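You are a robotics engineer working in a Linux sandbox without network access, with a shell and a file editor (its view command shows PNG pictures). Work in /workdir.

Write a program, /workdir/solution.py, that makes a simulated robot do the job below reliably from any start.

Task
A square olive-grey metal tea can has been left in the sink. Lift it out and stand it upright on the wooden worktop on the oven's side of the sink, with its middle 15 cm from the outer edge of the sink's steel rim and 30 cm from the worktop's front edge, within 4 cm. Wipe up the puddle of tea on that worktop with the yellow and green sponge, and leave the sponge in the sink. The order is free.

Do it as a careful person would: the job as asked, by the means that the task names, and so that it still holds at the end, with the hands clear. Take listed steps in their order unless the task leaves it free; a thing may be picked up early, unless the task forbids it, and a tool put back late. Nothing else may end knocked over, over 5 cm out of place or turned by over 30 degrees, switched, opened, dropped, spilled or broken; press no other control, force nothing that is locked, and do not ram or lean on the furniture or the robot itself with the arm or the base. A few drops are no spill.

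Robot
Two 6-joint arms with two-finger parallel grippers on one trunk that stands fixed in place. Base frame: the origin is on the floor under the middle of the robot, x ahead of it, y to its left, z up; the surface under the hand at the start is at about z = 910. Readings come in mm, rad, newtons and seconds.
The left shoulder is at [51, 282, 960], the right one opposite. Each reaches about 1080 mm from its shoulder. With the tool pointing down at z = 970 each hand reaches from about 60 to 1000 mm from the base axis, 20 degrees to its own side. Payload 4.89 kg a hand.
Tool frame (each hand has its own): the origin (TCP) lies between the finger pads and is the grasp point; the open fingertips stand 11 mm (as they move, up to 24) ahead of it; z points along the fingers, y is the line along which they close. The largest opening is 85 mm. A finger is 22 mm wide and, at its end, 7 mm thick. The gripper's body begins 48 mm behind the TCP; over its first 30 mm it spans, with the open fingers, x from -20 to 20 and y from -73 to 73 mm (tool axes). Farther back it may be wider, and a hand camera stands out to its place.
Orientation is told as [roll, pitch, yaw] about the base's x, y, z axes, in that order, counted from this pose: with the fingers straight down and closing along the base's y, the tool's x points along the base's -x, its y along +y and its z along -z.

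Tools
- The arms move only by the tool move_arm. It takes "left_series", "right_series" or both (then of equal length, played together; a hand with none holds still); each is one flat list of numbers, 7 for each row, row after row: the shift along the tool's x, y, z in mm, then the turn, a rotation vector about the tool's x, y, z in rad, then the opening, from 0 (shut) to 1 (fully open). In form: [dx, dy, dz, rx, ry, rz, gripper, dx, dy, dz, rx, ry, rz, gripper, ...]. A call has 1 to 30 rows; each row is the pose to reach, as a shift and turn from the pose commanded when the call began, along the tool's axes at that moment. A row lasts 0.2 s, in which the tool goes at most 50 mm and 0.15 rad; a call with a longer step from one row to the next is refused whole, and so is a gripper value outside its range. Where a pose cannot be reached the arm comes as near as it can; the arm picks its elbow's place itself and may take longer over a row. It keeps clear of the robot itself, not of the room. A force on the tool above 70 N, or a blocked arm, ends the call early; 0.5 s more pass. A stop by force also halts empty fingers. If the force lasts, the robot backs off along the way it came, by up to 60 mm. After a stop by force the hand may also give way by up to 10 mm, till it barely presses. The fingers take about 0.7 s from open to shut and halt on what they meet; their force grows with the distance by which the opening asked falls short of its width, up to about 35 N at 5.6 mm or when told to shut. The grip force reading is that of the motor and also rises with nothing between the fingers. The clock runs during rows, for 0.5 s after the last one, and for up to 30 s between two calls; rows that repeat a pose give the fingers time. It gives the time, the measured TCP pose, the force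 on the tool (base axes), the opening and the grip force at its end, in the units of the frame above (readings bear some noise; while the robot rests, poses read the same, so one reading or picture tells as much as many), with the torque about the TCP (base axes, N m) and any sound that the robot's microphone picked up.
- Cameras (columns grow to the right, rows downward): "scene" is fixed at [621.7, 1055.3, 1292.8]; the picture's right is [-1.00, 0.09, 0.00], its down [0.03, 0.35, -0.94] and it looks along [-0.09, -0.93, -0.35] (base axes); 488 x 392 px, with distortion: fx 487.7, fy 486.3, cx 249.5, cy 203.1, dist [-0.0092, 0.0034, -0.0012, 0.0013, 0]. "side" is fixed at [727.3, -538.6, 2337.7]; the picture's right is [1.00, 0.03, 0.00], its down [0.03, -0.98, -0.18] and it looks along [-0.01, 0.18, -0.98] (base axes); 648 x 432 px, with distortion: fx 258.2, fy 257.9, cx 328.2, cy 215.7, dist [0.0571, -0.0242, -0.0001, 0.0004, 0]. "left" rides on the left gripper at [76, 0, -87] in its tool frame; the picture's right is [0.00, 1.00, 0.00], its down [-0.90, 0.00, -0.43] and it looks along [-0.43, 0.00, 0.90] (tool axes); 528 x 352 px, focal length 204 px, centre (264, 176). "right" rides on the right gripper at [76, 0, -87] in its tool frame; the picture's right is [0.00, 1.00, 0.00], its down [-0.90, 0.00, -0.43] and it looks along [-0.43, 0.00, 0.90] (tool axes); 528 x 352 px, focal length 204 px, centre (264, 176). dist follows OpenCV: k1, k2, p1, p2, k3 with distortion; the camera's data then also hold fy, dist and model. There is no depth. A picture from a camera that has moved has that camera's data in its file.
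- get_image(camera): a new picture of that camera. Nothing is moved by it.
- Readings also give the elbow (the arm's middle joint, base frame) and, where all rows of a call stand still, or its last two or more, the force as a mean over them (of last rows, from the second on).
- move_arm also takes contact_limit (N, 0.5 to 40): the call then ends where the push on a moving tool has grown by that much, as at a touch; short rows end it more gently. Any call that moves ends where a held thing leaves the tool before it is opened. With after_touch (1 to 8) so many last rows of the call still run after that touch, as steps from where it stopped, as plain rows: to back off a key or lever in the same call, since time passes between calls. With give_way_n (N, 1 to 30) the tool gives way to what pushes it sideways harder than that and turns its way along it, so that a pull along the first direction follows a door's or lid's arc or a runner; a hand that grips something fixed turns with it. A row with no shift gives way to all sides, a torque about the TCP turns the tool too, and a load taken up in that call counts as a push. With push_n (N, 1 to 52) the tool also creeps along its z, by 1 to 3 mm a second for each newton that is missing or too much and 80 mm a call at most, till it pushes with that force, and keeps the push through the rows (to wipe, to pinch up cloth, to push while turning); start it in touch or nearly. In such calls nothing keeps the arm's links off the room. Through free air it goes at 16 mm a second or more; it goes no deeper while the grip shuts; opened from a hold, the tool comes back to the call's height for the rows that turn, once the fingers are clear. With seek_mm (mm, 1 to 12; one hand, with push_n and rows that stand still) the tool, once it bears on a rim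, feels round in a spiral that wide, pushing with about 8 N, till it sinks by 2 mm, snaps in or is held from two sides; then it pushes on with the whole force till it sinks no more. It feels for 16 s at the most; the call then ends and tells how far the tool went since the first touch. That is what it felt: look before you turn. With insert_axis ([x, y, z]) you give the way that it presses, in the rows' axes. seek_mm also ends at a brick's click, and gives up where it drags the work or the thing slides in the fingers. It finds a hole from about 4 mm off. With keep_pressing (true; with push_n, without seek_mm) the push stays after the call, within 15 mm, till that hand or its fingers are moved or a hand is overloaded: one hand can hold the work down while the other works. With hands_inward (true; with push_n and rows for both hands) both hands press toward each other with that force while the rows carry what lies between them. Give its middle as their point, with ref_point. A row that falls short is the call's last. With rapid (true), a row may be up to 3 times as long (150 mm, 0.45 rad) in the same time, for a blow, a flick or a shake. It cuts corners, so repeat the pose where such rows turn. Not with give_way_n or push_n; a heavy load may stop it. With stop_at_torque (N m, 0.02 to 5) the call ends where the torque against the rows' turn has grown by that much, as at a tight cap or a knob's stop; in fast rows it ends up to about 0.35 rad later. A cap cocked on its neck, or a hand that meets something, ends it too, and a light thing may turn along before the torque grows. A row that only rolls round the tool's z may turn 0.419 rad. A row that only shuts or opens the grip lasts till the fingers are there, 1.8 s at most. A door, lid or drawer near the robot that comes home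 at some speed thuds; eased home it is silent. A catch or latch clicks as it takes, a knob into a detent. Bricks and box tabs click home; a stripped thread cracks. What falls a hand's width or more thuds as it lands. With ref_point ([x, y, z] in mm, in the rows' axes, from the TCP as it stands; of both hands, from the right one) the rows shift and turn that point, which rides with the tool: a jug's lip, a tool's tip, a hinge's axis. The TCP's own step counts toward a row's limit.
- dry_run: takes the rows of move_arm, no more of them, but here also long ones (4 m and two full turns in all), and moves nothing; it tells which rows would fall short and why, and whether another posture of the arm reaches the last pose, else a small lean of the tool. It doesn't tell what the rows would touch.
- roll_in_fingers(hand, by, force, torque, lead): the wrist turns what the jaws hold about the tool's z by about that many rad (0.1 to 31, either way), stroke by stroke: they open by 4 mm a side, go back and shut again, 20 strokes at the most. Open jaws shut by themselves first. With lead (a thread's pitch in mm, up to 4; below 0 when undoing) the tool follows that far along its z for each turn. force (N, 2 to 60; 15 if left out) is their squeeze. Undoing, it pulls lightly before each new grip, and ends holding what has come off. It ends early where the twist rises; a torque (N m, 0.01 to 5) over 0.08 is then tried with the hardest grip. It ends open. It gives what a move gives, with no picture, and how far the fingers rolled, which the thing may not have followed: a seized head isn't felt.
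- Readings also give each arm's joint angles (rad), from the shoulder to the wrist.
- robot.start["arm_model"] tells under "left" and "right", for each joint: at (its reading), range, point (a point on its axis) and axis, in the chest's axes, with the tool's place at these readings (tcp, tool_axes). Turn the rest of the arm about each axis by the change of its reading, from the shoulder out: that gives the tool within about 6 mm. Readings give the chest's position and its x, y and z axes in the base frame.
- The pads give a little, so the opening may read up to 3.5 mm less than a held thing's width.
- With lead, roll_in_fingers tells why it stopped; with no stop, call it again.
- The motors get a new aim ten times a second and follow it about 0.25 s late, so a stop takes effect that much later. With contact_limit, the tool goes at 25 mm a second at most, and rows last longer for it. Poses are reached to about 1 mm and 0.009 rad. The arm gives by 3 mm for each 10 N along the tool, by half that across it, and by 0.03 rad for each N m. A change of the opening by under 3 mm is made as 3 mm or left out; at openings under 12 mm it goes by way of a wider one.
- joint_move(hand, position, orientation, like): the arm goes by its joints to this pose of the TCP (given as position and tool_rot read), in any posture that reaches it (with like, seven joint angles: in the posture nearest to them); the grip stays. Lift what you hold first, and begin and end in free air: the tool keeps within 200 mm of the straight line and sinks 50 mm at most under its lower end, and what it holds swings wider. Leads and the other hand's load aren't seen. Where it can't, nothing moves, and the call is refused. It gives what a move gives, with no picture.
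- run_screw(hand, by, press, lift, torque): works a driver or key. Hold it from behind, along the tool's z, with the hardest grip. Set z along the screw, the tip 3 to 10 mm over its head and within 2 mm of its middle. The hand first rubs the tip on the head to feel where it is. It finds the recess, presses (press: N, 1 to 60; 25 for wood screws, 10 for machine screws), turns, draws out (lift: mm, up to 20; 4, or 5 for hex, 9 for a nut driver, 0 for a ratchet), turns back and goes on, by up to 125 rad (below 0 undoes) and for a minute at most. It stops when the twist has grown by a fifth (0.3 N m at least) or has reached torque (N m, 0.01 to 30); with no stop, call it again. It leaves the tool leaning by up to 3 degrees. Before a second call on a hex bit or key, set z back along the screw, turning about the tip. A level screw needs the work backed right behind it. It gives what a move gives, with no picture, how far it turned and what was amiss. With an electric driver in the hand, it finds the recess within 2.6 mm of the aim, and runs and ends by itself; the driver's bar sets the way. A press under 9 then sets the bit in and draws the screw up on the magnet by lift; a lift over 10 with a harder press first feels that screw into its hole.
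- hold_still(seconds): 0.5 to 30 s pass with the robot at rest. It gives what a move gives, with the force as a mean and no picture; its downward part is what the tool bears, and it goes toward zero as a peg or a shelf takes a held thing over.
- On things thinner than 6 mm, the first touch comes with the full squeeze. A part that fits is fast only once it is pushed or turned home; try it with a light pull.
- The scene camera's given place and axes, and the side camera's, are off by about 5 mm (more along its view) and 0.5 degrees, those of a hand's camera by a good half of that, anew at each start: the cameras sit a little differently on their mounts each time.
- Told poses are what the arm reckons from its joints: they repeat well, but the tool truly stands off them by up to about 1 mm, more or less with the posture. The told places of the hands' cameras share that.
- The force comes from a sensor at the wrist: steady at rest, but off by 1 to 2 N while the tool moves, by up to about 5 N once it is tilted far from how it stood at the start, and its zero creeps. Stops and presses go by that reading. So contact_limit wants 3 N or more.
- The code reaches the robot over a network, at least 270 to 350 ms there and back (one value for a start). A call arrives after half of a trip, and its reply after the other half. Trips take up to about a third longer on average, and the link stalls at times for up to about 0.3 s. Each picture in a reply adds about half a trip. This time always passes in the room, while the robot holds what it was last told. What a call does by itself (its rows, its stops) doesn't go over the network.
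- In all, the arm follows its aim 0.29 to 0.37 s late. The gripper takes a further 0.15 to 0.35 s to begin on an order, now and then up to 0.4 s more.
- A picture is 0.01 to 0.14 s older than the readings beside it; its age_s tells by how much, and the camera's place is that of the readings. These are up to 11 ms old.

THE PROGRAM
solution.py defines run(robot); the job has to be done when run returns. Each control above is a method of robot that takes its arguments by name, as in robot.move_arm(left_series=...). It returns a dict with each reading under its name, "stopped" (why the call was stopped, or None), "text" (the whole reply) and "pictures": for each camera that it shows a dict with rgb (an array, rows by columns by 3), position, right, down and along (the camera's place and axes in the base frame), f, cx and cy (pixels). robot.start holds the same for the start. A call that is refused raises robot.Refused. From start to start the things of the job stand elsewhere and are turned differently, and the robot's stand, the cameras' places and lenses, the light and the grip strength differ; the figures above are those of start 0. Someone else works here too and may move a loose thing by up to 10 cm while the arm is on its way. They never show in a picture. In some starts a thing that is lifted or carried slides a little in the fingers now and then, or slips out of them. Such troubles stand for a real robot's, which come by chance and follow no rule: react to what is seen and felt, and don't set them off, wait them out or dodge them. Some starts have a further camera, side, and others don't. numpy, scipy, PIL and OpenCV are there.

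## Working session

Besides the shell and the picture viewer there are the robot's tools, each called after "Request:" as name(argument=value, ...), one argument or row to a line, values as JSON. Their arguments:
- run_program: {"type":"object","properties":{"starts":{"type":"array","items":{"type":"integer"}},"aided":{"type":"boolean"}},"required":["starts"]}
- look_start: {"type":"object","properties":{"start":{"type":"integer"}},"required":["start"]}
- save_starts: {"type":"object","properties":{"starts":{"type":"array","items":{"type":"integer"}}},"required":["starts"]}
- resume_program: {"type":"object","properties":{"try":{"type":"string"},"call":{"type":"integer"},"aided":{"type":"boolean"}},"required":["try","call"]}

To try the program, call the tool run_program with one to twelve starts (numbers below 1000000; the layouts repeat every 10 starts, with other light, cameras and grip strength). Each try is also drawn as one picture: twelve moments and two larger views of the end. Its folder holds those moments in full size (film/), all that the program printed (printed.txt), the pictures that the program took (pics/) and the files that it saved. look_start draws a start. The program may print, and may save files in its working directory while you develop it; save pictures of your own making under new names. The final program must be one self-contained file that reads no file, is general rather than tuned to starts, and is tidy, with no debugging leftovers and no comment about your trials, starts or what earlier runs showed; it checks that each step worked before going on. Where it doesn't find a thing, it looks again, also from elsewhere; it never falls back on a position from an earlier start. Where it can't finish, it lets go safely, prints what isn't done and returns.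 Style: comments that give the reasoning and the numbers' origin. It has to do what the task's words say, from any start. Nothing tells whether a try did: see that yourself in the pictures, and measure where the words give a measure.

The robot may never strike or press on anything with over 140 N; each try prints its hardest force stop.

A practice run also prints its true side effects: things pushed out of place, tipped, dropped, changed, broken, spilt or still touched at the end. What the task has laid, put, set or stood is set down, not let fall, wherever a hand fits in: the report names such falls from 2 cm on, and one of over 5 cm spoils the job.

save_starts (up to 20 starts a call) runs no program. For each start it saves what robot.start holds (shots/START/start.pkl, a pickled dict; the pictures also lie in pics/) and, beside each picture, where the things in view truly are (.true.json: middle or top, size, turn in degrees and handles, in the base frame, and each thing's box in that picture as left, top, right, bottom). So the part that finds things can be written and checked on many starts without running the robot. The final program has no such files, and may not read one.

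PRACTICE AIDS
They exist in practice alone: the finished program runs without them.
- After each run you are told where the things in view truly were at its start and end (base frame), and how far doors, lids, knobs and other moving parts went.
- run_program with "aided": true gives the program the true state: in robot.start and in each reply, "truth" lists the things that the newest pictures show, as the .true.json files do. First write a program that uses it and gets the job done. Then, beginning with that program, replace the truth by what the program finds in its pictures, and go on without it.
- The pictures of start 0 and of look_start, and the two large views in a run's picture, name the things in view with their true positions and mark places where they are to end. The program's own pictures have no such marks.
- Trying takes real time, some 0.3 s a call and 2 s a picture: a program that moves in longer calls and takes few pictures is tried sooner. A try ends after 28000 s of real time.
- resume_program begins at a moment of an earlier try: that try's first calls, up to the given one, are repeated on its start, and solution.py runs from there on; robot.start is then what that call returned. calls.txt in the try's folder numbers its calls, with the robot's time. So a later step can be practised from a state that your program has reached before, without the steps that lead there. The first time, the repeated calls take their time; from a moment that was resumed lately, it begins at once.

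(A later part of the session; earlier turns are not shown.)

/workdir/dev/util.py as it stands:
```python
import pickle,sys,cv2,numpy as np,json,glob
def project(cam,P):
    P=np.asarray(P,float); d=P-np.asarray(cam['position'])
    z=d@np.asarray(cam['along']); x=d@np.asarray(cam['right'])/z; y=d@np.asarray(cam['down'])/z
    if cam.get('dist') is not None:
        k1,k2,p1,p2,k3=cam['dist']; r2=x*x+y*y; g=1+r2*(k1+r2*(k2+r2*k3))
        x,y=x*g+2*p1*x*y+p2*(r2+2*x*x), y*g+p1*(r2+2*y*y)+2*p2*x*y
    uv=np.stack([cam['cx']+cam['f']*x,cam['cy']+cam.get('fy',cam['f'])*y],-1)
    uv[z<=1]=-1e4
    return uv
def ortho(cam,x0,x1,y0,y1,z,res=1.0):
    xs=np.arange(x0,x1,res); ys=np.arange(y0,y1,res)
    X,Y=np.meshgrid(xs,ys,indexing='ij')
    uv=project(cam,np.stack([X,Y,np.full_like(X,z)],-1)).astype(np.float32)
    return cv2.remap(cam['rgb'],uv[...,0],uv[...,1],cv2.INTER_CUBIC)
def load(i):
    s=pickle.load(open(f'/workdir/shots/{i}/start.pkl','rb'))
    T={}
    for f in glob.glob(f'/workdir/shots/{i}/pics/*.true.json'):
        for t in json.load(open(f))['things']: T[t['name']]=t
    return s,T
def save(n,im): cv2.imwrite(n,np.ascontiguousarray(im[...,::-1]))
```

View /workdir/dev/c.png

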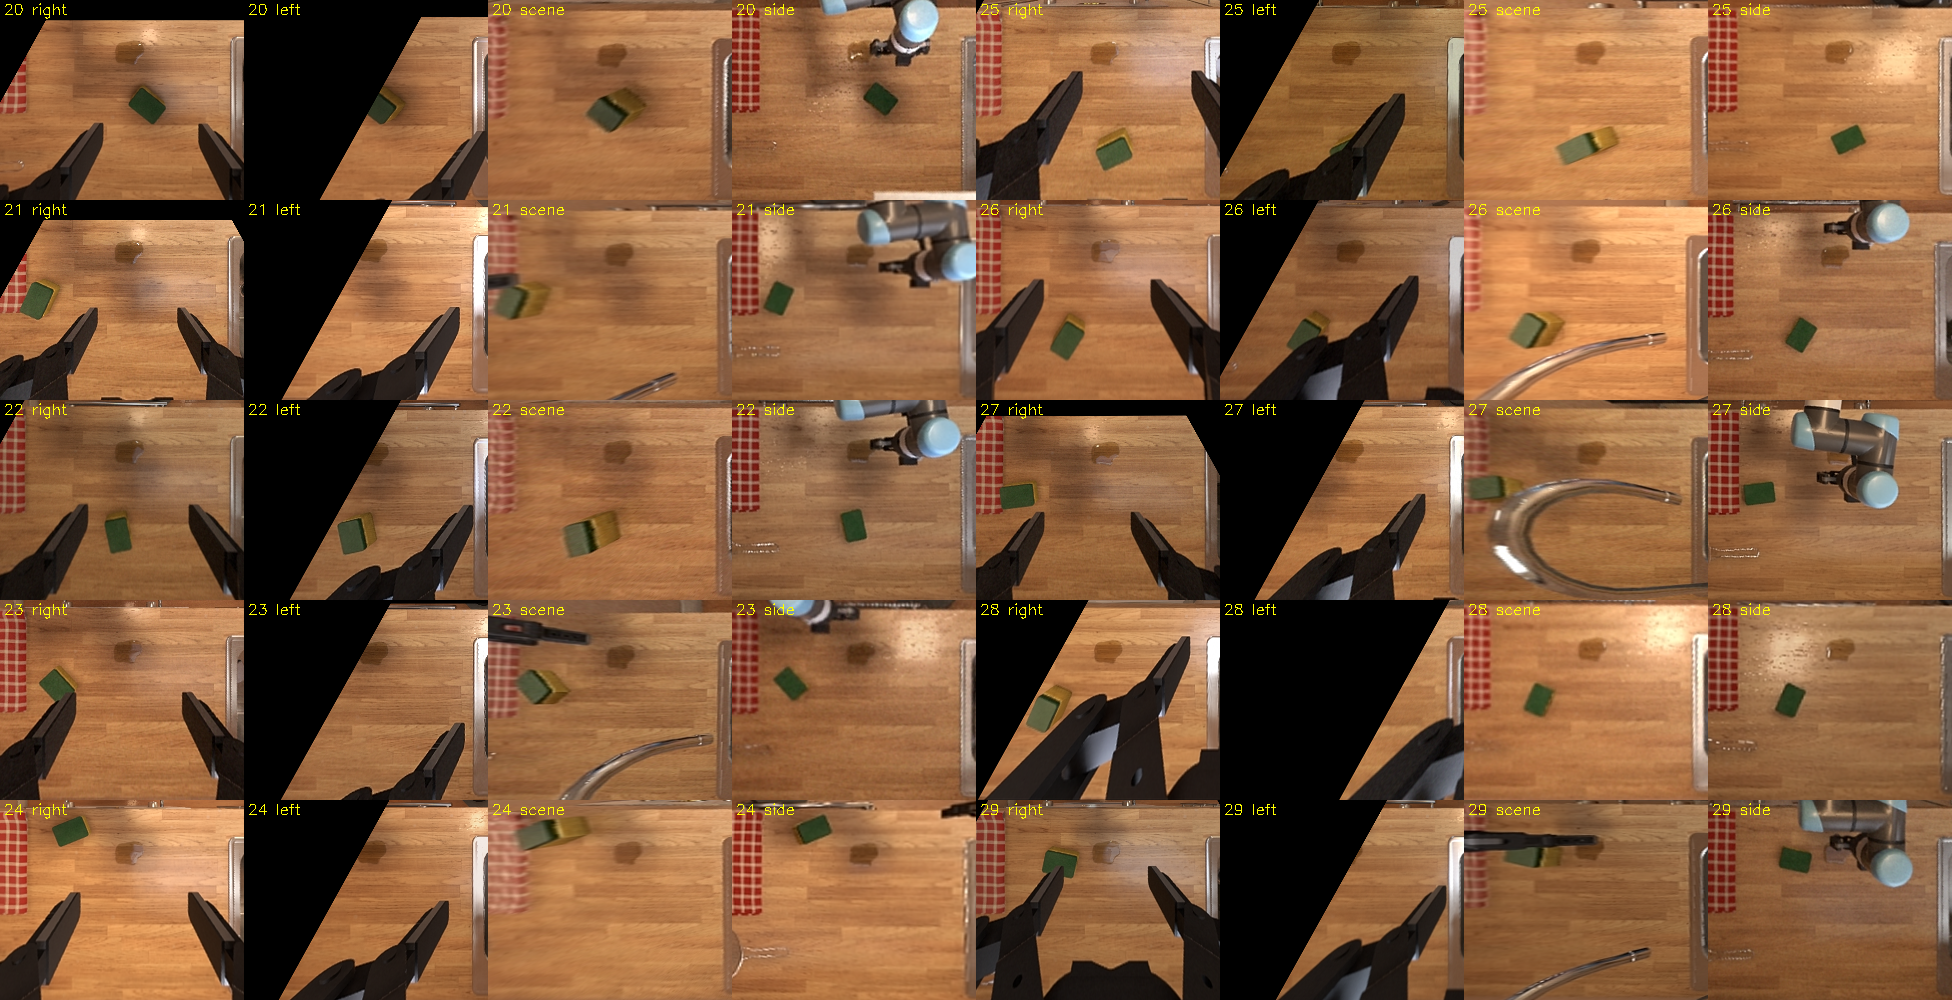

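```bash
cd /workdir/dev; cat > o5.py <<'E'
from util import *
# average top views in the true sink frame to read off the rim's measures
acc=[]
for i in range(60):
    s,T=load(i); sx,sy,_=T['sink bowl inside']['top']
    c='right' if i%10==8 else 'left'
    im=ortho(s['pictures'][c],sx-350,sx+350,sy-320,sy+320,912).astype(np.float32)
    m=im.sum(2)>3
    L=np.log(im+10); g=np.sqrt((cv2.Sobel(L,-1,1,0)**2+cv2.Sobel(L,-1,0,1)**2).sum(2))
    g[~(cv2.erode(m.astype(np.uint8),np.ones((7,7)))>0)]=np.nan
    acc.append(g)
g=np.nanmedian(acc,0)
def peaks(p,o): 
    return [(k+o,round(float(p[k]),2)) for k in range(2,len(p)-2) if p[k]>0.15 and p[k]==p[max(0,k-3):k+4].max()]
print('x',peaks(np.nanmean(g[:,170:270],1),-350)); print('x',peaks(np.nanmean(g[:,380:450],1),-350))
print('y',peaks(np.nanmean(g[200:300],0),-320))
cv2.imwrite('c.png',np.clip(np.nan_to_num(g)*300,0,255).astype(np.uint8))
E
python3 o5.py 2>/dev/null
```

```text
x [(-341, 0.29), (-335, 0.33), (-315, 0.88), (-281, 0.43), (-257, 0.26), (-239, 0.3), (-222, 1.2), (-188, 0.74), (-125, 0.16), (-107, 0.21), (-87, 0.4), (-81, 0.4), (-72, 0.37), (-59, 0.41), (-55, 0.42), (-49, 0.39), (-12, 0.19), (-3, 0.22), (1, 0.23), (11, 0.29), (20, 0.32), (28, 0.35), (36, 0.27), (54, 0.17), (183, 0.97), (283, 0.33), (290, 0.33), (299, 0.3), (303, 0.28), (325, 0.19)]
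x [(-340, 0.26), (-315, 0.68), (-302, 0.37), (-287, 0.22), (-280, 0.22), (-261, 0.23), (-236, 0.39), (-222, 1.47), (-208, 0.39), (-186, 1.07), (-153, 0.22), (-142, 0.21), (-136, 0.21), (-129, 0.21), (-122, 0.21), (-117, 0.22), (-110, 0.21), (-95, 0.22), (-89, 0.23), (-79, 0.24), (-69, 0.25), (-65, 0.24), (-57, 0.25), (-47, 0.26), (-41, 0.27), (-26, 0.27), (-7, 0.28), (-2, 0.29), (14, 0.3), (22, 0.32), (30, 0.31), (37, 0.32), (49, 0.35), (56, 0.35), (74, 0.3), (98, 0.25), (104, 0.25), (126, 0.24), (134, 0.23), (139, 0.23), (153, 0.22), (186, 0.49), (224, 0.18), (240, 0.18), (250, 0.17), (288, 0.24), (297, 0.2), (305, 0.21), (326, 0.17), (336, 0.16), (342, 0.16), (347, 0.16)]
y [(-309, 0.27), (-268, 1.84), (-232, 1.95), (-212, 0.26), (-194, 0.3), (-176, 0.23), (-171, 0.23), (-164, 0.2), (-156, 0.19), (-122, 0.17), (-101, 0.18), (-61, 0.56), (-55, 0.55), (-48, 0.58), (6, 0.19), (10, 0.19), (20, 0.18), (28, 0.19), (46, 0.21), (51, 0.2), (55, 0.2), (66, 0.22), (75, 0.22), (93, 0.27), (98, 0.26), (103, 0.26), (129, 0.18), (137, 0.18), (145, 0.18), (150, 0.18), (156, 0.19), (161, 0.19), (169, 0.18), (181, 0.17), (194, 0.16), (208, 0.16), (228, 1.14), (254, 0.73), (267, 0.48), (292, 0.21), (305, 0.19), (315, 0.19)]
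```

View /workdir/dev/c.png

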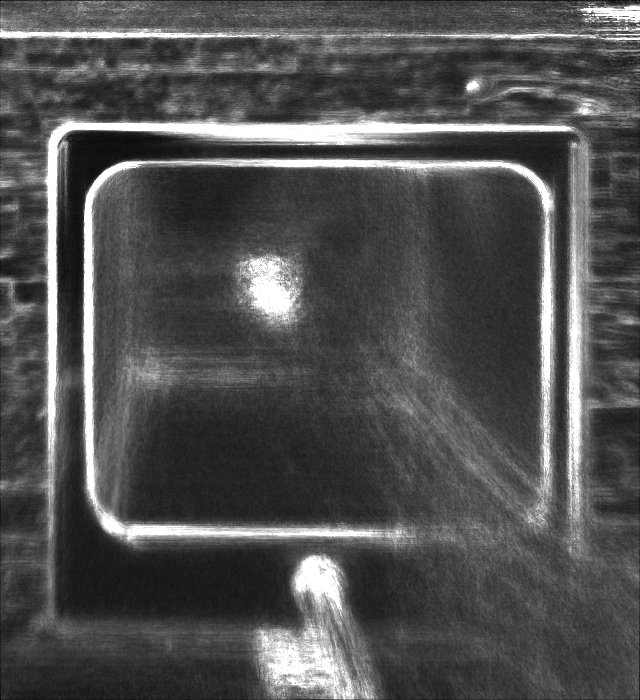

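```bash
cd /workdir/dev; cat > p0.py <<'E'
"""Wipe up the tea, leave the sponge in the sink, and stand the tea can on the worktop.

The sponge goes first, because it may lie where the can is to stand and the can would be in the
way of the wiping. Everything is placed relative to the sink, which is found in the pictures.
Every step starts from a fresh look, is checked afterwards and is repeated if it didn't work.

Lengths are mm and angles rad. A pose is [x, y, z, roll, pitch, yaw] as the robot tells it, except
that yaw runs on past half a turn, so that it also says which way round the wrist is wound.
"""
import itertools

import cv2
import numpy as np
from scipy import ndimage
from scipy.spatial.transform import Rotation

# The kitchen, measured in pictures. x and y count from the middle of the sink's bowl, x toward
# the wall and y to the left; the oven is on the right.
WORKTOP_Z = 910.0
RIM_Z = 912.0
FLOOR_Z = 740.0                     # of the bowl
MOUTH = np.array([185.0, 230.0])    # half sizes of the bowl at the rim ...
BOTTOM = np.array([173.0, 218.0])   # ... and at its floor
BOWL_CORNER = 50.0                  # radius
RIM_FRONT = -223.0
RIM_SIDE = 270.0
WALL_X = 295.0
SPOUT_X, TAP_X, SPOUT_Z, BOW_Z = 45.0, 235.0, 1117.0, 1171.0   # the tap is a bow on two uprights

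# The things: half sizes.
CAN = np.array([39.0, 39.0, 47.5])
SPONGE = np.array([45.0, 30.0, 16.0])

# The task: from the rim's outer edge and from the worktop's front edge.
GOAL_FROM_RIM = 150.0
GOAL_FROM_FRONT = 300.0

OPEN = 85.0                         # the largest opening
TOOL_DOWN = np.diag([-1.0, 1.0, -1.0])
HANDS = ("right", "left")


class Trouble(Exception):
    """A step went wrong in a way that a fresh look and another attempt may mend."""


def axes_of(poses):
    """The tool's axes (columns, base frame) for one pose or an array of them."""
    return Rotation.from_euler("xyz", np.asarray(poses)[..., 3:]).as_matrix() @ TOOL_DOWN


def turn_z(angles):
    """Rotation matrices about the vertical."""
    return Rotation.from_rotvec(np.multiply.outer(angles, [0.0, 0.0, 1.0])).as_matrix()


def wrapped(angle, period=2 * np.pi):
    return (angle + period / 2) % period - period / 2


def grid(*values):
    """All combinations of the given values, one to a row."""
    return np.stack(np.meshgrid(*values, indexing="ij"), -1).reshape(-1, len(values)).astype(float)


def shifted(pose, shift):
    return np.asarray(pose) + np.r_[shift, 0.0, 0.0, 0.0]


def climb(score, start, steps, rounds):
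    """Maximise score(rows of parameters) on ever finer grids round the start."""
    best, steps = np.array(start, float), np.array(steps, float)
    offsets = grid(*[np.arange(-2, 3)] * len(best))
    for _ in range(rounds):
        trials = best + offsets * steps
        scores = score(trials)
        best, steps = trials[np.argmax(scores)], steps / 2
    return best, scores.max()
E
cat > p1.py <<'E'


# ---------------------------------------------------------------- the room and the arms as shapes

class Kitchen:
    """Where the fixed furniture is, given the bowl's middle and the worktop's direction."""

    def __init__(self, x, y, yaw):
        self.origin, self.yaw, self.turn = np.array([x, y, 0.0]), yaw, turn_z(yaw)

    def to_base(self, points):
        return np.asarray(points, float) @ self.turn.T + self.origin

    def to_local(self, points):
        return (np.asarray(points, float) - self.origin) @ self.turn

    @staticmethod
    def inside_bowl(local):
        """Level distance from the bowl's wall (or, higher up, its mouth); negative outside."""
        height = np.clip((local[..., 2:] - FLOOR_Z) / (RIM_Z - FLOOR_Z), 0, 1)
        beyond = np.abs(local[..., :2]) - (BOTTOM + height * (MOUTH - BOTTOM) - BOWL_CORNER)
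        return (BOWL_CORNER - np.linalg.norm(np.maximum(beyond, 0), axis=-1)
                - np.minimum(beyond.max(-1), 0))

    def distance(self, points):
        """Distance from the counter with its bowl, the wall, the window sill and the tap."""
        local = self.to_local(points)
        x, y, z = np.moveaxis(local, -1, 0)
        inside = self.inside_bowl(local)
        counter = np.where(z < RIM_Z, np.minimum(inside, z - FLOOR_Z),
                           np.hypot(np.maximum(inside, 0), z - RIM_Z))
        sill = np.hypot(np.maximum(WALL_X - 110 - x, 0), np.maximum(1290 - z, 0))
        middle, radius = (SPOUT_X + TAP_X) / 2, (TAP_X - SPOUT_X) / 2
        bow = np.where(z > BOW_Z, np.abs(np.hypot(x - middle, z - BOW_Z) - radius),
                       np.minimum(np.hypot(x - SPOUT_X, np.maximum(SPOUT_Z + 13 - z, 0)),
                                  np.abs(x - TAP_X)))
        tap = np.hypot(bow, y) - 13                 # the tube's radius
        # The tap's foot and its lever, which stands up to 75 mm to the right, as one block.
        lever = np.linalg.norm([x - TAP_X, y - np.clip(y, -55, 0), np.maximum(z - 1045, 0)], axis=0) - 27
        return np.minimum.reduce([counter, WALL_X - x, sill, tap, lever])


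def fingertip(width):
    """How far the fingertips stand ahead of the TCP: 11 mm when open, 24 when shut."""
    return 24 - 13 * (width / OPEN) ** 2


def hand_balls(width):
    """The gripper and the wrist's last link as balls: rows of x, y, z (tool axes) and radius."""
    half, tip = width / 2, fingertip(width)
    finger = [(x, half + 4, tip - back, 6) for x in (-6, 6) for back in (5, 16, 27)]
    finger += [(0, half + 11, tip - 42, 15), (0, half / 2 + 33, -55, 20), (0, 50, -72, 23), (0, 22, -68, 22)]
    body = [(0, 0, z, 42) for z in (-115, -145, -175, -205, -235, -260)]
    camera = [(80, 0, -98, 22), (55, 0, -110, 14), (-42, 0, -100, 25)]
    return np.array(finger + [(x, -y, z, r) for x, y, z, r in finger] + body + camera, float)


def box_balls(centre, turn, half):
    """A box as balls about 26 mm apart (base frame)."""
    lines = [np.linspace(13 - h, h - 13, max(1, round(h / 13))) for h in half]
    centres = grid(*lines) @ turn.T + centre
    return np.c_[centres, np.full(len(centres), 16.0)]


class ArmShape:
    """Closed-form posture of one arm (elbow up, as it starts) and the balls that it fills."""

    # Link lengths as robot.start["arm_model"] gives them.
    UPPER, FORE, WRIST, TOOL, OFFSET = 425.0, 392.0, 100.0, 242.0, 134.0
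    ROLL_RANGE = 3.0                # the last joint ends at 3.054

    def __init__(self, start, hand):
        self.base = np.add(start["chest position"], start["arm_model"][hand]["point"][0])
        self.side = -1.0 if hand == "left" else 1.0     # the wrist is offset toward the other arm

    def heading(self, point):
        """Direction of the arm's plane when the wrist is over this point."""
        x, y = np.moveaxis(np.asarray(point)[..., :2] - self.base[:2], -1, 0)
        return np.arctan2(y, x) - self.side * np.arcsin(self.OFFSET / np.maximum(np.hypot(x, y), self.OFFSET))

    def solve(self, poses, axes):
        """For rows of poses: mm to spare before the arm's limits, and balls along its links."""
        along = axes[:, :, 2]
        wrist = poses[:, :3] - self.TOOL * along
        heading = self.heading(wrist)
        out = np.c_[np.cos(heading), np.sin(heading), 0 * heading]
        across = np.c_[-out[:, 1], out[:, 0], 0 * heading]
        link = np.cross(along, across)
        link /= np.linalg.norm(link, axis=1, keepdims=True)
        knuckle = wrist - self.WRIST * link
        ahead, up = ((knuckle - self.base) * out).sum(1), knuckle[:, 2] - self.base[2]
        span = np.hypot(ahead, up)
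        rise = np.arctan2(up, ahead) + np.arccos(np.clip(
            (span ** 2 + self.UPPER ** 2 - self.FORE ** 2) / (2 * span * self.UPPER), -1, 1))
        elbow = self.base + self.UPPER * (np.cos(rise)[:, None] * out + np.outer(np.sin(rise), [0, 0, 1]))
        offset = self.side * self.OFFSET * across
        roll = np.arctan2((axes[:, :, 1] * -link).sum(1), (axes[:, :, 0] * -link).sum(1))
        wound = poses[:, 5] - heading
        roll = wound + wrapped(roll - wound)
        # 7 mm short of full stretch the elbow still has 15 degrees; 200 mm count for one rad.
        spare = np.minimum.reduce([self.UPPER + self.FORE - 7 - span, ahead - 40,
                                   200 * (self.ROLL_RANGE - np.abs(roll))])
        chains = [(wrist, knuckle, 3, 42), (knuckle + offset * 0.15, knuckle - offset * 1.1, 5, 45),
                  (knuckle - offset, elbow, 9, 45), (elbow + offset, self.base + offset, 7, 60)]
        centres = np.concatenate([np.linspace(a, b, n, axis=1) for a, b, n, _ in chains], 1)
        return spare, centres, np.concatenate([[r] * n for _, _, n, r in chains])
E
cat > p2.py <<'E'


# ---------------------------------------------------------------------------------------- seeing

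class View:
    """One picture with its camera, read at points of the room."""

    def __init__(self, picture, tool=None, width=OPEN, mount=(0.0, 0.0, 0.0)):
        """A hand's camera also needs the tool's pose and opening, and the error of its mount."""
        self.rgb = np.asarray(picture["rgb"], np.float32)
        self.position = np.array(picture["position"], float)
        self.axes = np.array([picture["right"], picture["down"], picture["along"]], float).T
        self.focal = np.array([picture["f"], picture.get("fy", picture["f"])])
        self.centre = np.array([picture["cx"], picture["cy"]]) - 0.5    # pixel 0 spans 0 to 1
        self.lens = picture.get("dist")
        # In logarithms the light's strength and colour only add a constant.
        self.log = np.log(self.rgb + 12)
        self.tensors = {}
        self.free = np.ones(self.rgb.shape[:2], np.float32)     # 0 where the hand hides the room
        if tool is not None:
            self.position += axes_of(tool) @ mount
            self.hide_hand(tool, width)

    def hide_hand(self, tool, width):
        half, tip = width / 2, fingertip(width)
        parts = [grid((-12, 12), (half - 2, half + 10), (tip + 2, tip - 38)),
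                 np.r_[grid((-16, 16), (half - 2, half + 18), (tip - 36,)), grid((-21, 21), (14, 76), (-72,))],
                 grid((-30, 22), (0, 40), (-66, -75))]
        for corners, side in itertools.product(parts, (1, -1)):
            pixels = self.pixels((corners * [1, side, 1]) @ axes_of(tool).T + tool[:3])
            cv2.fillConvexPoly(self.free, cv2.convexHull(np.round(pixels).astype(np.int32)), 0)

    def pixels(self, points):
        seen = (points - self.position) @ self.axes
        depth = np.maximum(seen[..., 2], 1e-3)
        x, y = np.clip(seen[..., 0] / depth, -9, 9), np.clip(seen[..., 1] / depth, -9, 9)
        if self.lens is not None:
            k1, k2, p1, p2, k3 = self.lens
            r2 = np.minimum(x * x + y * y, 2.5)     # farther out the polynomial may fold back
            gain = 1 + r2 * (k1 + r2 * (k2 + r2 * k3))
            x, y = (x * gain + 2 * p1 * x * y + p2 * (r2 + 2 * x * x),
                    y * gain + 2 * p2 * x * y + p1 * (r2 + 2 * y * y))
        return (np.stack([x, y], -1) * self.focal + self.centre).astype(np.float32)

    @staticmethod
    def read(image, pixels):
        """The image at a two-dimensional array of pixels; 0 outside."""
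        return np.concatenate([cv2.remap(image, part, None, cv2.INTER_LINEAR)     # takes < 32767 rows
                               for part in np.array_split(pixels, len(pixels) // 30000 + 1)])

    def edge_support(self, points, directions, blur):
        """How clearly (-1 to 1) the picture has an edge through each point along its direction.

        Either side may be the brighter one and contrast counts only up to a point, since steel
        shows whatever it mirrors. Also gives whether each point is in free view.
        """
        if blur not in self.tensors:
            smooth = cv2.GaussianBlur(self.log, (0, 0), 0.7)
            dx, dy = (cv2.Sobel(smooth, -1, *order) / 8 for order in ((1, 0), (0, 1)))
            tensor = np.dstack([(dx * dx - dy * dy).mean(2), 2 * (dx * dy).mean(2)])
            size = np.sqrt((dx * dx + dy * dy).mean(2))[..., None]
            tensor /= (size + 1e-4) * (size + 0.05)     # a slope of 5 % a pixel counts half
            self.tensors[blur] = cv2.GaussianBlur(tensor, (0, 0), blur) if blur else tensor
        pixels = self.pixels(points)
        u, v = np.moveaxis(self.pixels(points + 2 * directions) - pixels, -1, 0)
        tensor = self.read(self.tensors[blur], pixels)
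        support = (tensor[..., 0] * (v * v - u * u) - tensor[..., 1] * 2 * u * v) / (u * u + v * v + 1e-9)
        return support, self.read(self.free, pixels) > 0.99


def segments(ends, count):
    """Points spread along line segments (pairs of ends), and their directions."""
    ends = np.asarray(ends, float)
    run = ends[:, 1] - ends[:, 0]
    points = ends[:, :1] + ((np.arange(count) + 0.5) / count)[:, None] * run[:, None]
    return points.reshape(-1, 3), np.repeat(run / np.linalg.norm(run, axis=1, keepdims=True), count, 0)


def placed(points, places):
    """Points of a shape for each row of places (x, y, yaw)."""
    return (np.einsum("nij,mj->nmi", turn_z(places[:, 2]), points)
            + np.c_[places[:, :2], np.zeros(len(places))][:, None])


def find_sink(views, near=None):
    """The kitchen, from the straight edges of the bowl's mouth and the rim; None if not in view."""
    (a, b), z = MOUTH, RIM_Z
    p, q = MOUTH - BOWL_CORNER
    points, directions = segments(
        [[(s * a, -q, z), (s * a, q, z)] for s in (-1, 1)] + [[(-p, s * b, z), (p, s * b, z)] for s in (-1, 1)]
        + [[(-a, s * RIM_SIDE, z), (a, s * RIM_SIDE, z)] for s in (-1, 1)]
        + [[(RIM_FRONT, -b, z), (RIM_FRONT, b, z)]], 8)

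    def score(places, blur):
        total = 0
        for view in views:
            support, free = view.edge_support(placed(points, places), placed(directions, places * [0, 0, 1]), blur)
            total = total + (support * free).mean(1)
        return total / len(views)

    if near is None:
        # The robot faces the counter, with the sink somewhere within the reach of its arms.
        places = grid(np.arange(450, 1000, 8), np.arange(-800, 800, 8), (-0.06, 0, 0.06))
        starts = places[np.argsort(-score(places, 1.5))[:12]]
    else:
        starts = [[*near.origin[:2], near.yaw]]
    place, quality = max((climb(lambda places: score(places, 0.5), start, (4, 4, 0.02), 4) for start in starts),
                         key=lambda found: found[1])
    return (Kitchen(*place), quality) if quality > 0.0 else None
E
cat > build.sh <<'E'
#!/bin/sh
cd /workdir/dev; cat $(ls p[0-9].py) > sol.py
if [ "$1" = dev ]; then cat sol.py wrap.py > ../solution.py; elif [ "$1" = final ]; then cp sol.py ../solution.py; fi
E
chmod +x build.sh; ./build.sh; cat > t_sink.py <<'E'
from util import *
import sol,time
def views(s,cams):
    return [sol.View(s['pictures'][c],np.r_[s[c+'_position'],s[c+'_tool_rot']]) if c in sol.HANDS else sol.View(s['pictures'][c]) for c in cams]
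if __name__=='__main__':
  for cams in (('left','right','scene'),):
    for i in range(60):
        s,T=load(i); t=time.time()
        k,q=sol.find_sink(views(s,cams))
        print(i,np.round(k.origin[:2]-T['sink bowl inside']['top'][:2],1),round(np.degrees(k.yaw),1),round(q,2),round(time.time()-t,1),end=' | ' if i%3<2 else '\n')
  tiles=[]
  for i in (0,4,6,13):
    s,T=load(i); v=views(s,['right'])[0]; im=s['pictures']['right']['rgb'].copy()
    cs,_=cv2.findContours((v.free<.5).astype(np.uint8),0,1); cv2.drawContours(im,cs,-1,(0,255,0)); tiles.append(im)
  save('c.png',np.vstack([np.hstack(tiles[:2]),np.hstack(tiles[2:])]))
E
python3 t_sink.py
```

```text
0 [-3. -5.] -0.1 0.37 3.8 | 1 [-6.5  2.5] 0.1 0.36 3.5 | 2 [ 0.5 -3. ] -0.3 0.41 3.0
3 [2.5 0. ] -0.1 0.37 2.6 | 4 [-2.5  2.5] 0.0 0.34 2.6 | 5 [-0.5  5.5] -0.7 0.37 2.4
6 [4.5 1. ] -0.4 0.41 2.7 | 7 [15.  2.] 0.1 0.29 2.4 | 8 [ 1. -3.] 0.3 0.33 2.5
9 [ 2.  -4.5] -0.1 0.32 2.2 | 10 [3. 2.] -0.1 0.35 2.4 | 11 [1.  2.5] -0.4 0.33 2.3
12 [-1.5  1.5] -0.6 0.36 2.4 | 13 [-0.5 -1.5] -0.4 0.42 2.7 | 14 [ 8.  -7.5] 0.1 0.24 2.3
15 [2.5 8. ] 0.0 0.25 2.4 | 16 [-3. -2.] 0.0 0.42 2.3 | 17 [ 1. -2.] 0.4 0.4 2.4
18 [ 0.5 -0.5] 0.3 0.53 2.3 | 19 [-8.5 -2. ] 1.0 0.33 2.4 | 20 [ 2.5 -1.5] -0.4 0.44 2.6
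21 [-0.5  2. ] -0.3 0.34 2.3 | 22 [-2.5  3. ] -0.3 0.37 2.5 | 23 [10.5  2.5] 0.7 0.3 2.3
24 [-3.5 -2. ] 0.4 0.36 2.5 | 25 [-1.5 -4.5] -0.4 0.38 2.3 | 26 [-3.5  4. ] -0.1 0.31 2.5
27 [1. 2.] 0.3 0.35 2.7 | 28 [-3.  2.] -0.3 0.41 2.6 | 29 [-13.5  -1. ] -0.6 0.37 2.5
30 [ 3. -3.] -0.1 0.43 2.4 | 31 [-9.5 -4. ] -0.6 0.34 2.6 | 32 [ 1.5 -1. ] 0.6 0.33 2.9
33 [-2.5  3. ] -0.1 0.4 2.5 | 34 [0.5 2. ] -0.1 0.38 2.5 | 35 [-1.  -3.5] 0.7 0.41 2.7
36 [-5.  0.] -0.3 0.34 2.8 | 37 [ 4. -1.] 0.0 0.36 2.3 | 38 [ 0.  -0.5] 0.3 0.48 2.4
39 [-0.5 -5. ] -0.6 0.42 2.3 | 40 [-6.  0.] -0.1 0.41 2.6 | 41 [-1.  -0.5] -0.3 0.38 2.6
42 [-1.5  3. ] -0.3 0.31 2.6 | 43 [-3.5 -1. ] -0.1 0.33 2.2 | 44 [-9.   4.5] -0.7 0.28 2.4
45 [ 3.  18.5] -0.3 0.29 3.1 | 46 [-2. -2.] 0.0 0.41 2.8 | 47 [-1.   0.5] -0.4 0.36 2.3
48 [-1.5  0.5] -0.4 0.36 2.4 | 49 [-0.5  6.5] -0.1 0.31 2.4 | 50 [ 2.5 -2. ] 0.3 0.34 2.4
51 [-0.5 -0.5] -0.3 0.38 2.7 | 52 [-1.5  3. ] 0.4 0.4 2.5 | 53 [-4.   2.5] -0.4 0.32 2.4
54 [-0.5 -1. ] -0.1 0.46 2.5 | 55 [ 6. -2.] -0.3 0.31 2.5 | 56 [ 0.  -0.5] -0.3 0.33 2.6
57 [-1. -6.] -0.6 0.39 2.4 | 58 [6.5 6.5] -0.7 0.3 2.5 | 59 [-5.5 -1.5] 0.9 0.33 2.2
```

View /workdir/dev/c.png

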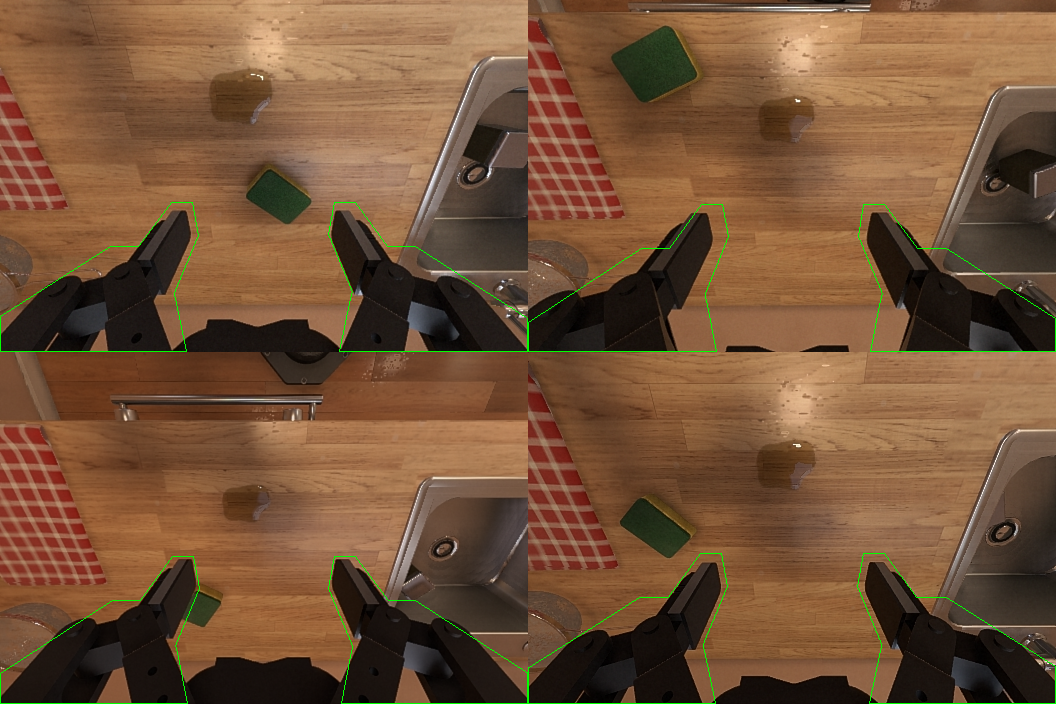

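```bash
cd /workdir/dev; python3 - <<'E'
s=open('p2.py').read()
s=s.replace("grid((-30, 22), (0, 40), (-66, -75))]","grid((-20, 20), (0, 40), (-48, -70))]")
s+='''

def mount_error(view, tool, width):
    """How far a hand's camera sits off its told place (tool axes), from the open fingers in its picture.

    The error is some 3 mm, as much as the fingers have to spare beside the can.
    """
    half, tip = width / 2, fingertip(width)
    outline = [[(-11, half, tip), (-11, half, tip - 30)], [(-11, half, tip), (11, half, tip)],
               [(11, half + 7, tip), (11, half + 7, tip - 15)]]
    points, directions = segments(np.concatenate([np.multiply(outline, [1, side, 1]) for side in (1, -1)]), 10)
    axes = axes_of(tool)

    def score(errors, blur):
        seen = (points - errors[:, None]) @ axes.T + tool[:3]
        support, _ = view.edge_support(seen, directions @ axes.T, blur)
        # The fingers are black, so the outline has to be darker on their side than on the other.
        outward = np.sign(points[:, 1:2]) * np.where(np.abs(points[:, 1:2]) > half, 1, -1) * axes[:, 1]
        inner, outer = (view.read(view.log, view.pixels(seen + way * outward)).mean(2) for way in (-1.5, 1.5))
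        return (support + 0.5 * np.clip(outer - inner, -1, 1)).mean(1)

    errors = grid(*[np.arange(-9, 9.1, 1)] * 3)
    return climb(lambda errors: score(errors, 0), errors[np.argmax(score(errors, 1.0))], (0.5, 0.5, 0.5), 3)
'''
open('p2.py','w').write(s)
E
./build.sh; cat > t_mount.py <<'E'
from util import *
import sol,time
tiles=[];E=[];S=[]
for i in range(60):
    s,T=load(i); out=[];vs=[];v0=[]
    for h in sol.HANDS:
        tool=np.r_[s[h+'_position'],s[h+'_tool_rot']]
        v=sol.View(s['pictures'][h],tool)
        e,q=sol.mount_error(v,tool,s[h+'_width']); out+=[np.round(e,1),round(q,2)]; E.append(e)
        w=sol.View(s['pictures'][h],tool,85,e); vs.append(w); v0.append(v)
        if i<6:
            im=cv2.resize((255*(s['pictures'][h]['rgb']/255)**.5).astype(np.uint8),None,fx=3,fy=3,interpolation=cv2.INTER_CUBIC)
            half=42.6;tip=11
            for sd in(1,-1):
                P=np.array([(-11,half,-19),(-11,half,tip),(11,half,tip),(11,half+7,tip),(11,half+7,-4)])*[1,sd,1]
                uv=(w.pixels(P@sol.axes_of(tool).T+tool[:3])+.5)*3-.5
                cv2.polylines(im,[np.round(uv*16).astype(np.int32)],False,(0,255,0),1,cv2.LINE_AA,4)
            tiles.append(np.hstack([im[570:900,380:680],im[570:900,900:1200]]))
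    tr=T['sink bowl inside']['top'][:2]; k=sol.Kitchen(*tr,0)
    a=sol.find_sink(v0,k)[0].origin[:2]-tr; b=sol.find_sink(vs,k)[0].origin[:2]-tr; S.append(np.r_[a,b])
    if i<12: print(i,*out,a,b)
E=np.array(E);print(E.mean(0),E.std(0),abs(E).max(0)); S=np.array(S);print(S.mean(0),S.std(0),abs(S).max(0))
save('c.png',np.vstack([np.hstack(tiles[k:k+3]) for k in range(0,12,3)]))
E
python3 t_mount.py
```

```text
0 [1.6 1.5 0.6] 1.01 [ 1.9 -1.5  1.2] 0.72 [-1. -3.] [-2. -2.]
1 [0.8 0.4 5.5] 0.98 [ 1.6 -0.4 -2.4] 0.89 [0.5 4. ] [-1.5  1.5]
2 [1.1 2.2 4.4] 0.96 [-2.2  2.2  3.1] 0.86 [-2. -2.] [-1.5 -2.5]
3 [ 4.4  0.8 -0.8] 0.97 [ 0.8 -1.8  2.8] 0.8 [-1.   0.5] [-2. -2.]
4 [-5.1  2.  10. ] 1.06 [-3.  -1.   7.5] 0.89 [-2.5  2.5] [-4. -3.]
5 [-0.1  1.9 -0.8] 1.04 [-2.  -2.9  2.2] 0.91 [-3.   2.5] [-1.5  0.5]
6 [ 1.2  0.2 -2.9] 0.97 [1.1 0.1 0.1] 0.9 [0.5 1.5] [-1.5  2.5]
7 [ 3.8  2.8 -3.4] 0.97 [0.  1.6 2.8] 0.82 [-0.5 -3.5] [ 0. -4.]
8 [ 4.   1.9 -5.8] 0.89 [ 0.  -1.6  5.9] 0.88 [ 1. -3.] [-1.   0.5]
9 [1.4 0.9 2.2] 1.0 [ 1.4  0.1 -0.4] 0.86 [-3.5 -0.5] [-4.5  1. ]
10 [ 1.1 -0.6  4.1] 0.97 [0.2 6.  0.4] 0.84 [2.5 2.5] [-3.  0.]
11 [-0.5  0.1  6.9] 1.03 [-4.   0.2  6.5] 0.83 [-6.5  2.5] [-2.5  2. ]
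[0.26354167 0.08125    1.18645833] [2.41952754 2.04574317 3.38709237] [ 7.625  6.375 10.   ]
[-1.20833333 -0.04166667 -1.9        -0.975     ] [2.72991402 3.09877888 1.85022521 2.2143942 ] [9.5 9.5 9.  8. ]
```

View /workdir/dev/c.png

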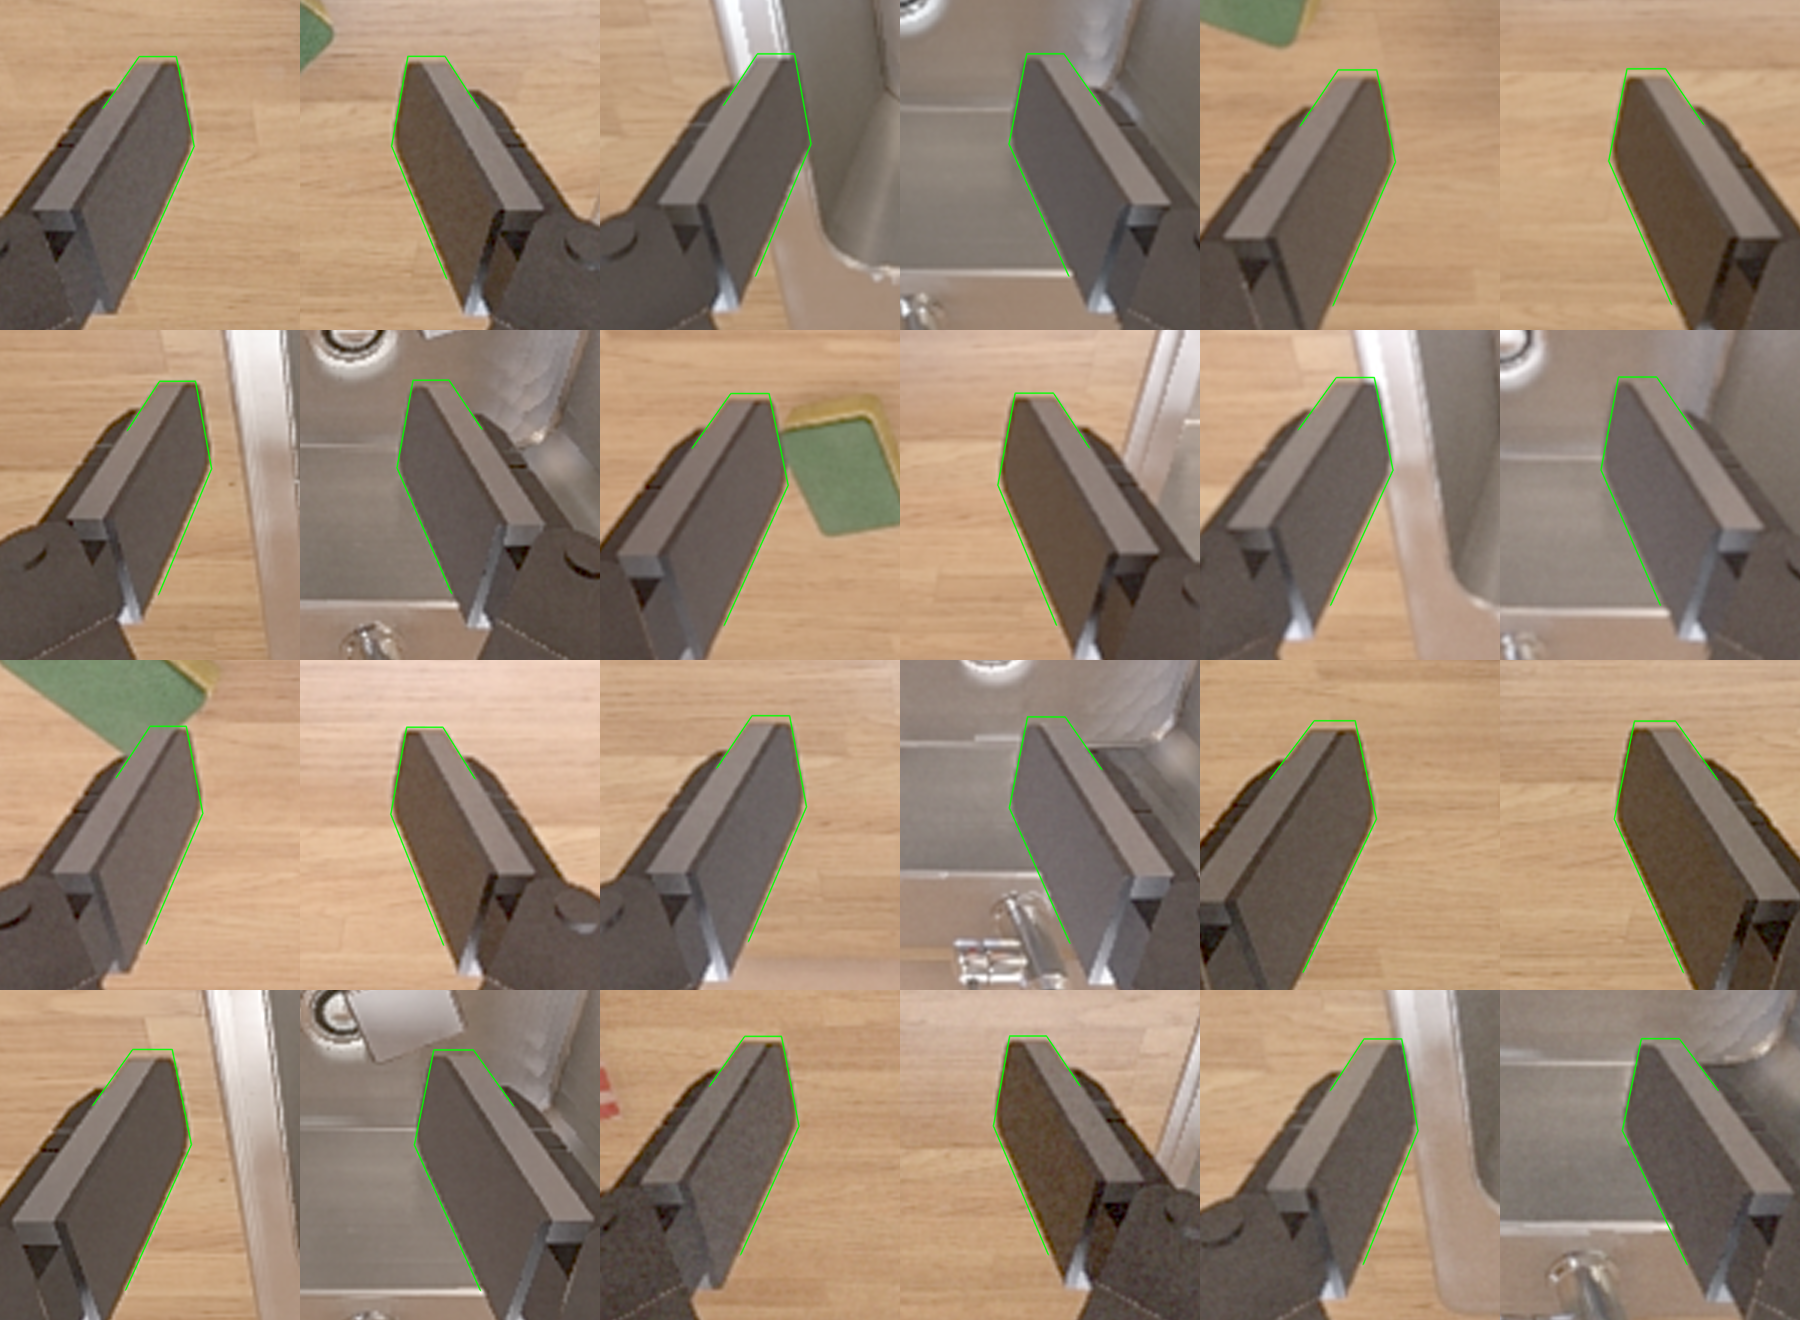

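```bash
cd /workdir/dev; python3 - <<'E'
s=open('p2.py').read()
a=s.index("def mount_error")
s=s[:a]+'''def mount_error(view, tool, width, G=(11,0,7)):
    """How far a hand's camera sits off its told place (tool axes), from the open fingers in its picture.

    The error is some 3 mm, as much as the fingers have to spare beside the can.
    """
    half, tip = width / 2, fingertip(width) + G[1]
    side, thick = G[0], G[2]
    corners = np.array([(-side, half, tip - 30), (-side, half, tip), (side, half, tip),
                        (side, half + thick, tip), (side, half + thick, tip - 15)])
    outline = np.stack([corners[:-1], corners[1:]], 1)
    points, directions = segments(np.r_[outline, outline * [1, -1, 1]], 8)
    outward = np.repeat([(0, -1, 0), (0, -1, 0), (1, 0, 1), (0, 1, 0)], 8, 0)
    outward = np.r_[outward, outward * [1, -1, 1]]
    axes = axes_of(tool)

    def score(errors, blur):
        seen = (points - errors[:, None]) @ axes.T + tool[:3]
        support, _ = view.edge_support(seen, directions @ axes.T, blur)
        # The fingers are black, so the outline has to be darker on their side than on the other.
        inner, outer = (view.read(view.log, view.pixels(seen + way * outward @ axes.T)).mean(2) for way in (-1, 1))
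        return (support + 0.5 * np.clip(outer - inner, -1, 1)).mean(1)

    errors = grid(*[np.arange(-12, 12.1, 1.2)] * 3)
    return climb(lambda errors: score(errors, 0), errors[np.argmax(score(errors, 1.0))], (0.6, 0.6, 0.6), 3)
'''
open('p2.py','w').write(s)
E
./build.sh; cat > t_mount2.py <<'E'
from util import *
import sol,time
V=[]
for i in range(30):
    s,T=load(i)
    for h in sol.HANDS:
        tool=np.r_[s[h+'_position'],s[h+'_tool_rot']]
        V.append((sol.View(s['pictures'][h],tool),tool,s[h+'_width']))
for G in [(11,0,7),(11,-1,7),(11,-2,7),(10.5,-1,7),(10.5,0,7),(10,0,7),(10.5,-1,6.5),(10.5,0,6.5),(10.5,-1,7.5),(10.5,0,6)]:
    R=[sol.mount_error(*v,G) for v in V]; E=np.array([r[0] for r in R])
    print(G,np.mean([r[1] for r in R]).round(3),np.min([r[1] for r in R]).round(2),E.mean(0).round(2),E.std(0).round(2))
E
python3 t_mount2.py
```

```text
(11, 0, 7) 0.916 0.56 [ 0.49 -0.05  2.34] [2.51 1.84 3.73]
(11, -1, 7) 0.916 0.56 [ 0.5  -0.04  1.32] [2.51 1.84 3.75]
(11, -2, 7) 0.916 0.56 [ 0.48 -0.04  0.35] [2.5  1.84 3.75]
(10.5, -1, 7) 0.977 0.65 [ 0.38 -0.04  0.96] [2.54 1.84 3.73]
(10.5, 0, 7) 0.977 0.65 [ 0.38 -0.03  1.97] [2.54 1.83 3.74]
(10, 0, 7) 0.992 0.68 [ 0.09 -0.05  1.81] [2.55 1.84 3.72]
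(10.5, -1, 6.5) 0.955 0.62 [ 0.11 -0.05  1.25] [2.53 1.82 3.74]
(10.5, 0, 6.5) 0.955 0.62 [ 0.11 -0.05  2.24] [2.52 1.83 3.73]
(10.5, -1, 7.5) 0.972 0.64 [ 0.59 -0.05  0.68] [2.53 1.85 3.74]
(10.5, 0, 6) 0.909 0.57 [-0.1  -0.02  2.42] [2.45 1.8  3.66]
```

```bash
cd /workdir/dev; python3 - <<'E'
s=open('p2.py').read()
s=s.replace("def mount_error(view, tool, width, G=(11,0,7)):","def mount_error(view, tool, width):")
s=s.replace("""    half, tip = width / 2, fingertip(width) + G[1]
    side, thick = G[0], G[2]
""","""    # A finger's end as it shows: its rounded edges take a millimetre or so off the told size.
    half, tip, side, thick = width / 2, fingertip(width) - 1.5, 10.2, 7.0
""")
s=s.replace("(0.6, 0.6, 0.6), 3)\n","(0.6, 0.6, 0.6), 3)[0]\n")
open('p2.py','w').write(s)
E
./build.sh; cat > o6.py <<'E'
from util import *
from scipy import ndimage
rows=[];D=[]
for i,c in ((20,'right'),(25,'left'),(26,'right'),(28,'right'),(22,'scene'),(23,'left'),(29,'scene'),(31,'right')):
    s,T=load(i); sx,sy,_=T['sink bowl inside']['top']
    im=ortho(s['pictures'][c],sx-310,sx+70,sy-800,sy-340,910,2).astype(np.float32)
    L=np.log(cv2.GaussianBlur(im,(0,0),1)+12)
    bg=np.dstack([cv2.medianBlur(np.clip(im[...,k],0,255).astype(np.uint8),81) for k in range(3)]).astype(np.float32)
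    d=L-np.log(bg+12)
    f=[d.mean(2)*1.5,(d[...,2]-d[...,1])*3,(d[...,1]-d[...,0])*6]
    rows.append(np.hstack([im]+[np.repeat(np.clip(128+128*a,0,255)[...,None],3,2) for a in f]).astype(np.uint8))
    print(i,c,d[60:75,95:110].mean((0,1)).round(2), bg[70,100])
save('c.png',np.hstack([np.vstack(rows[:4]),np.vstack(rows[4:])]))
E
python3 o6.py
```

```text
20 right [-0.23 -0.3  -0.52] [143.  96.  61.]
25 left [-0.24 -0.36 -0.64] [136.  90.  46.]
26 right [-0.16 -0.15 -0.08] [156. 109.  78.]
28 right [-0.27 -0.38 -0.62] [185. 124.  75.]
22 scene [-0.25 -0.29 -0.39] [140.  91.  58.]
23 left [-0.16 -0.19 -0.25] [96. 60. 30.]
29 scene [-0.26 -0.34 -0.53] [129.  87.  53.]
31 right [-0.19 -0.21 -0.17] [169. 127.  98.]
```

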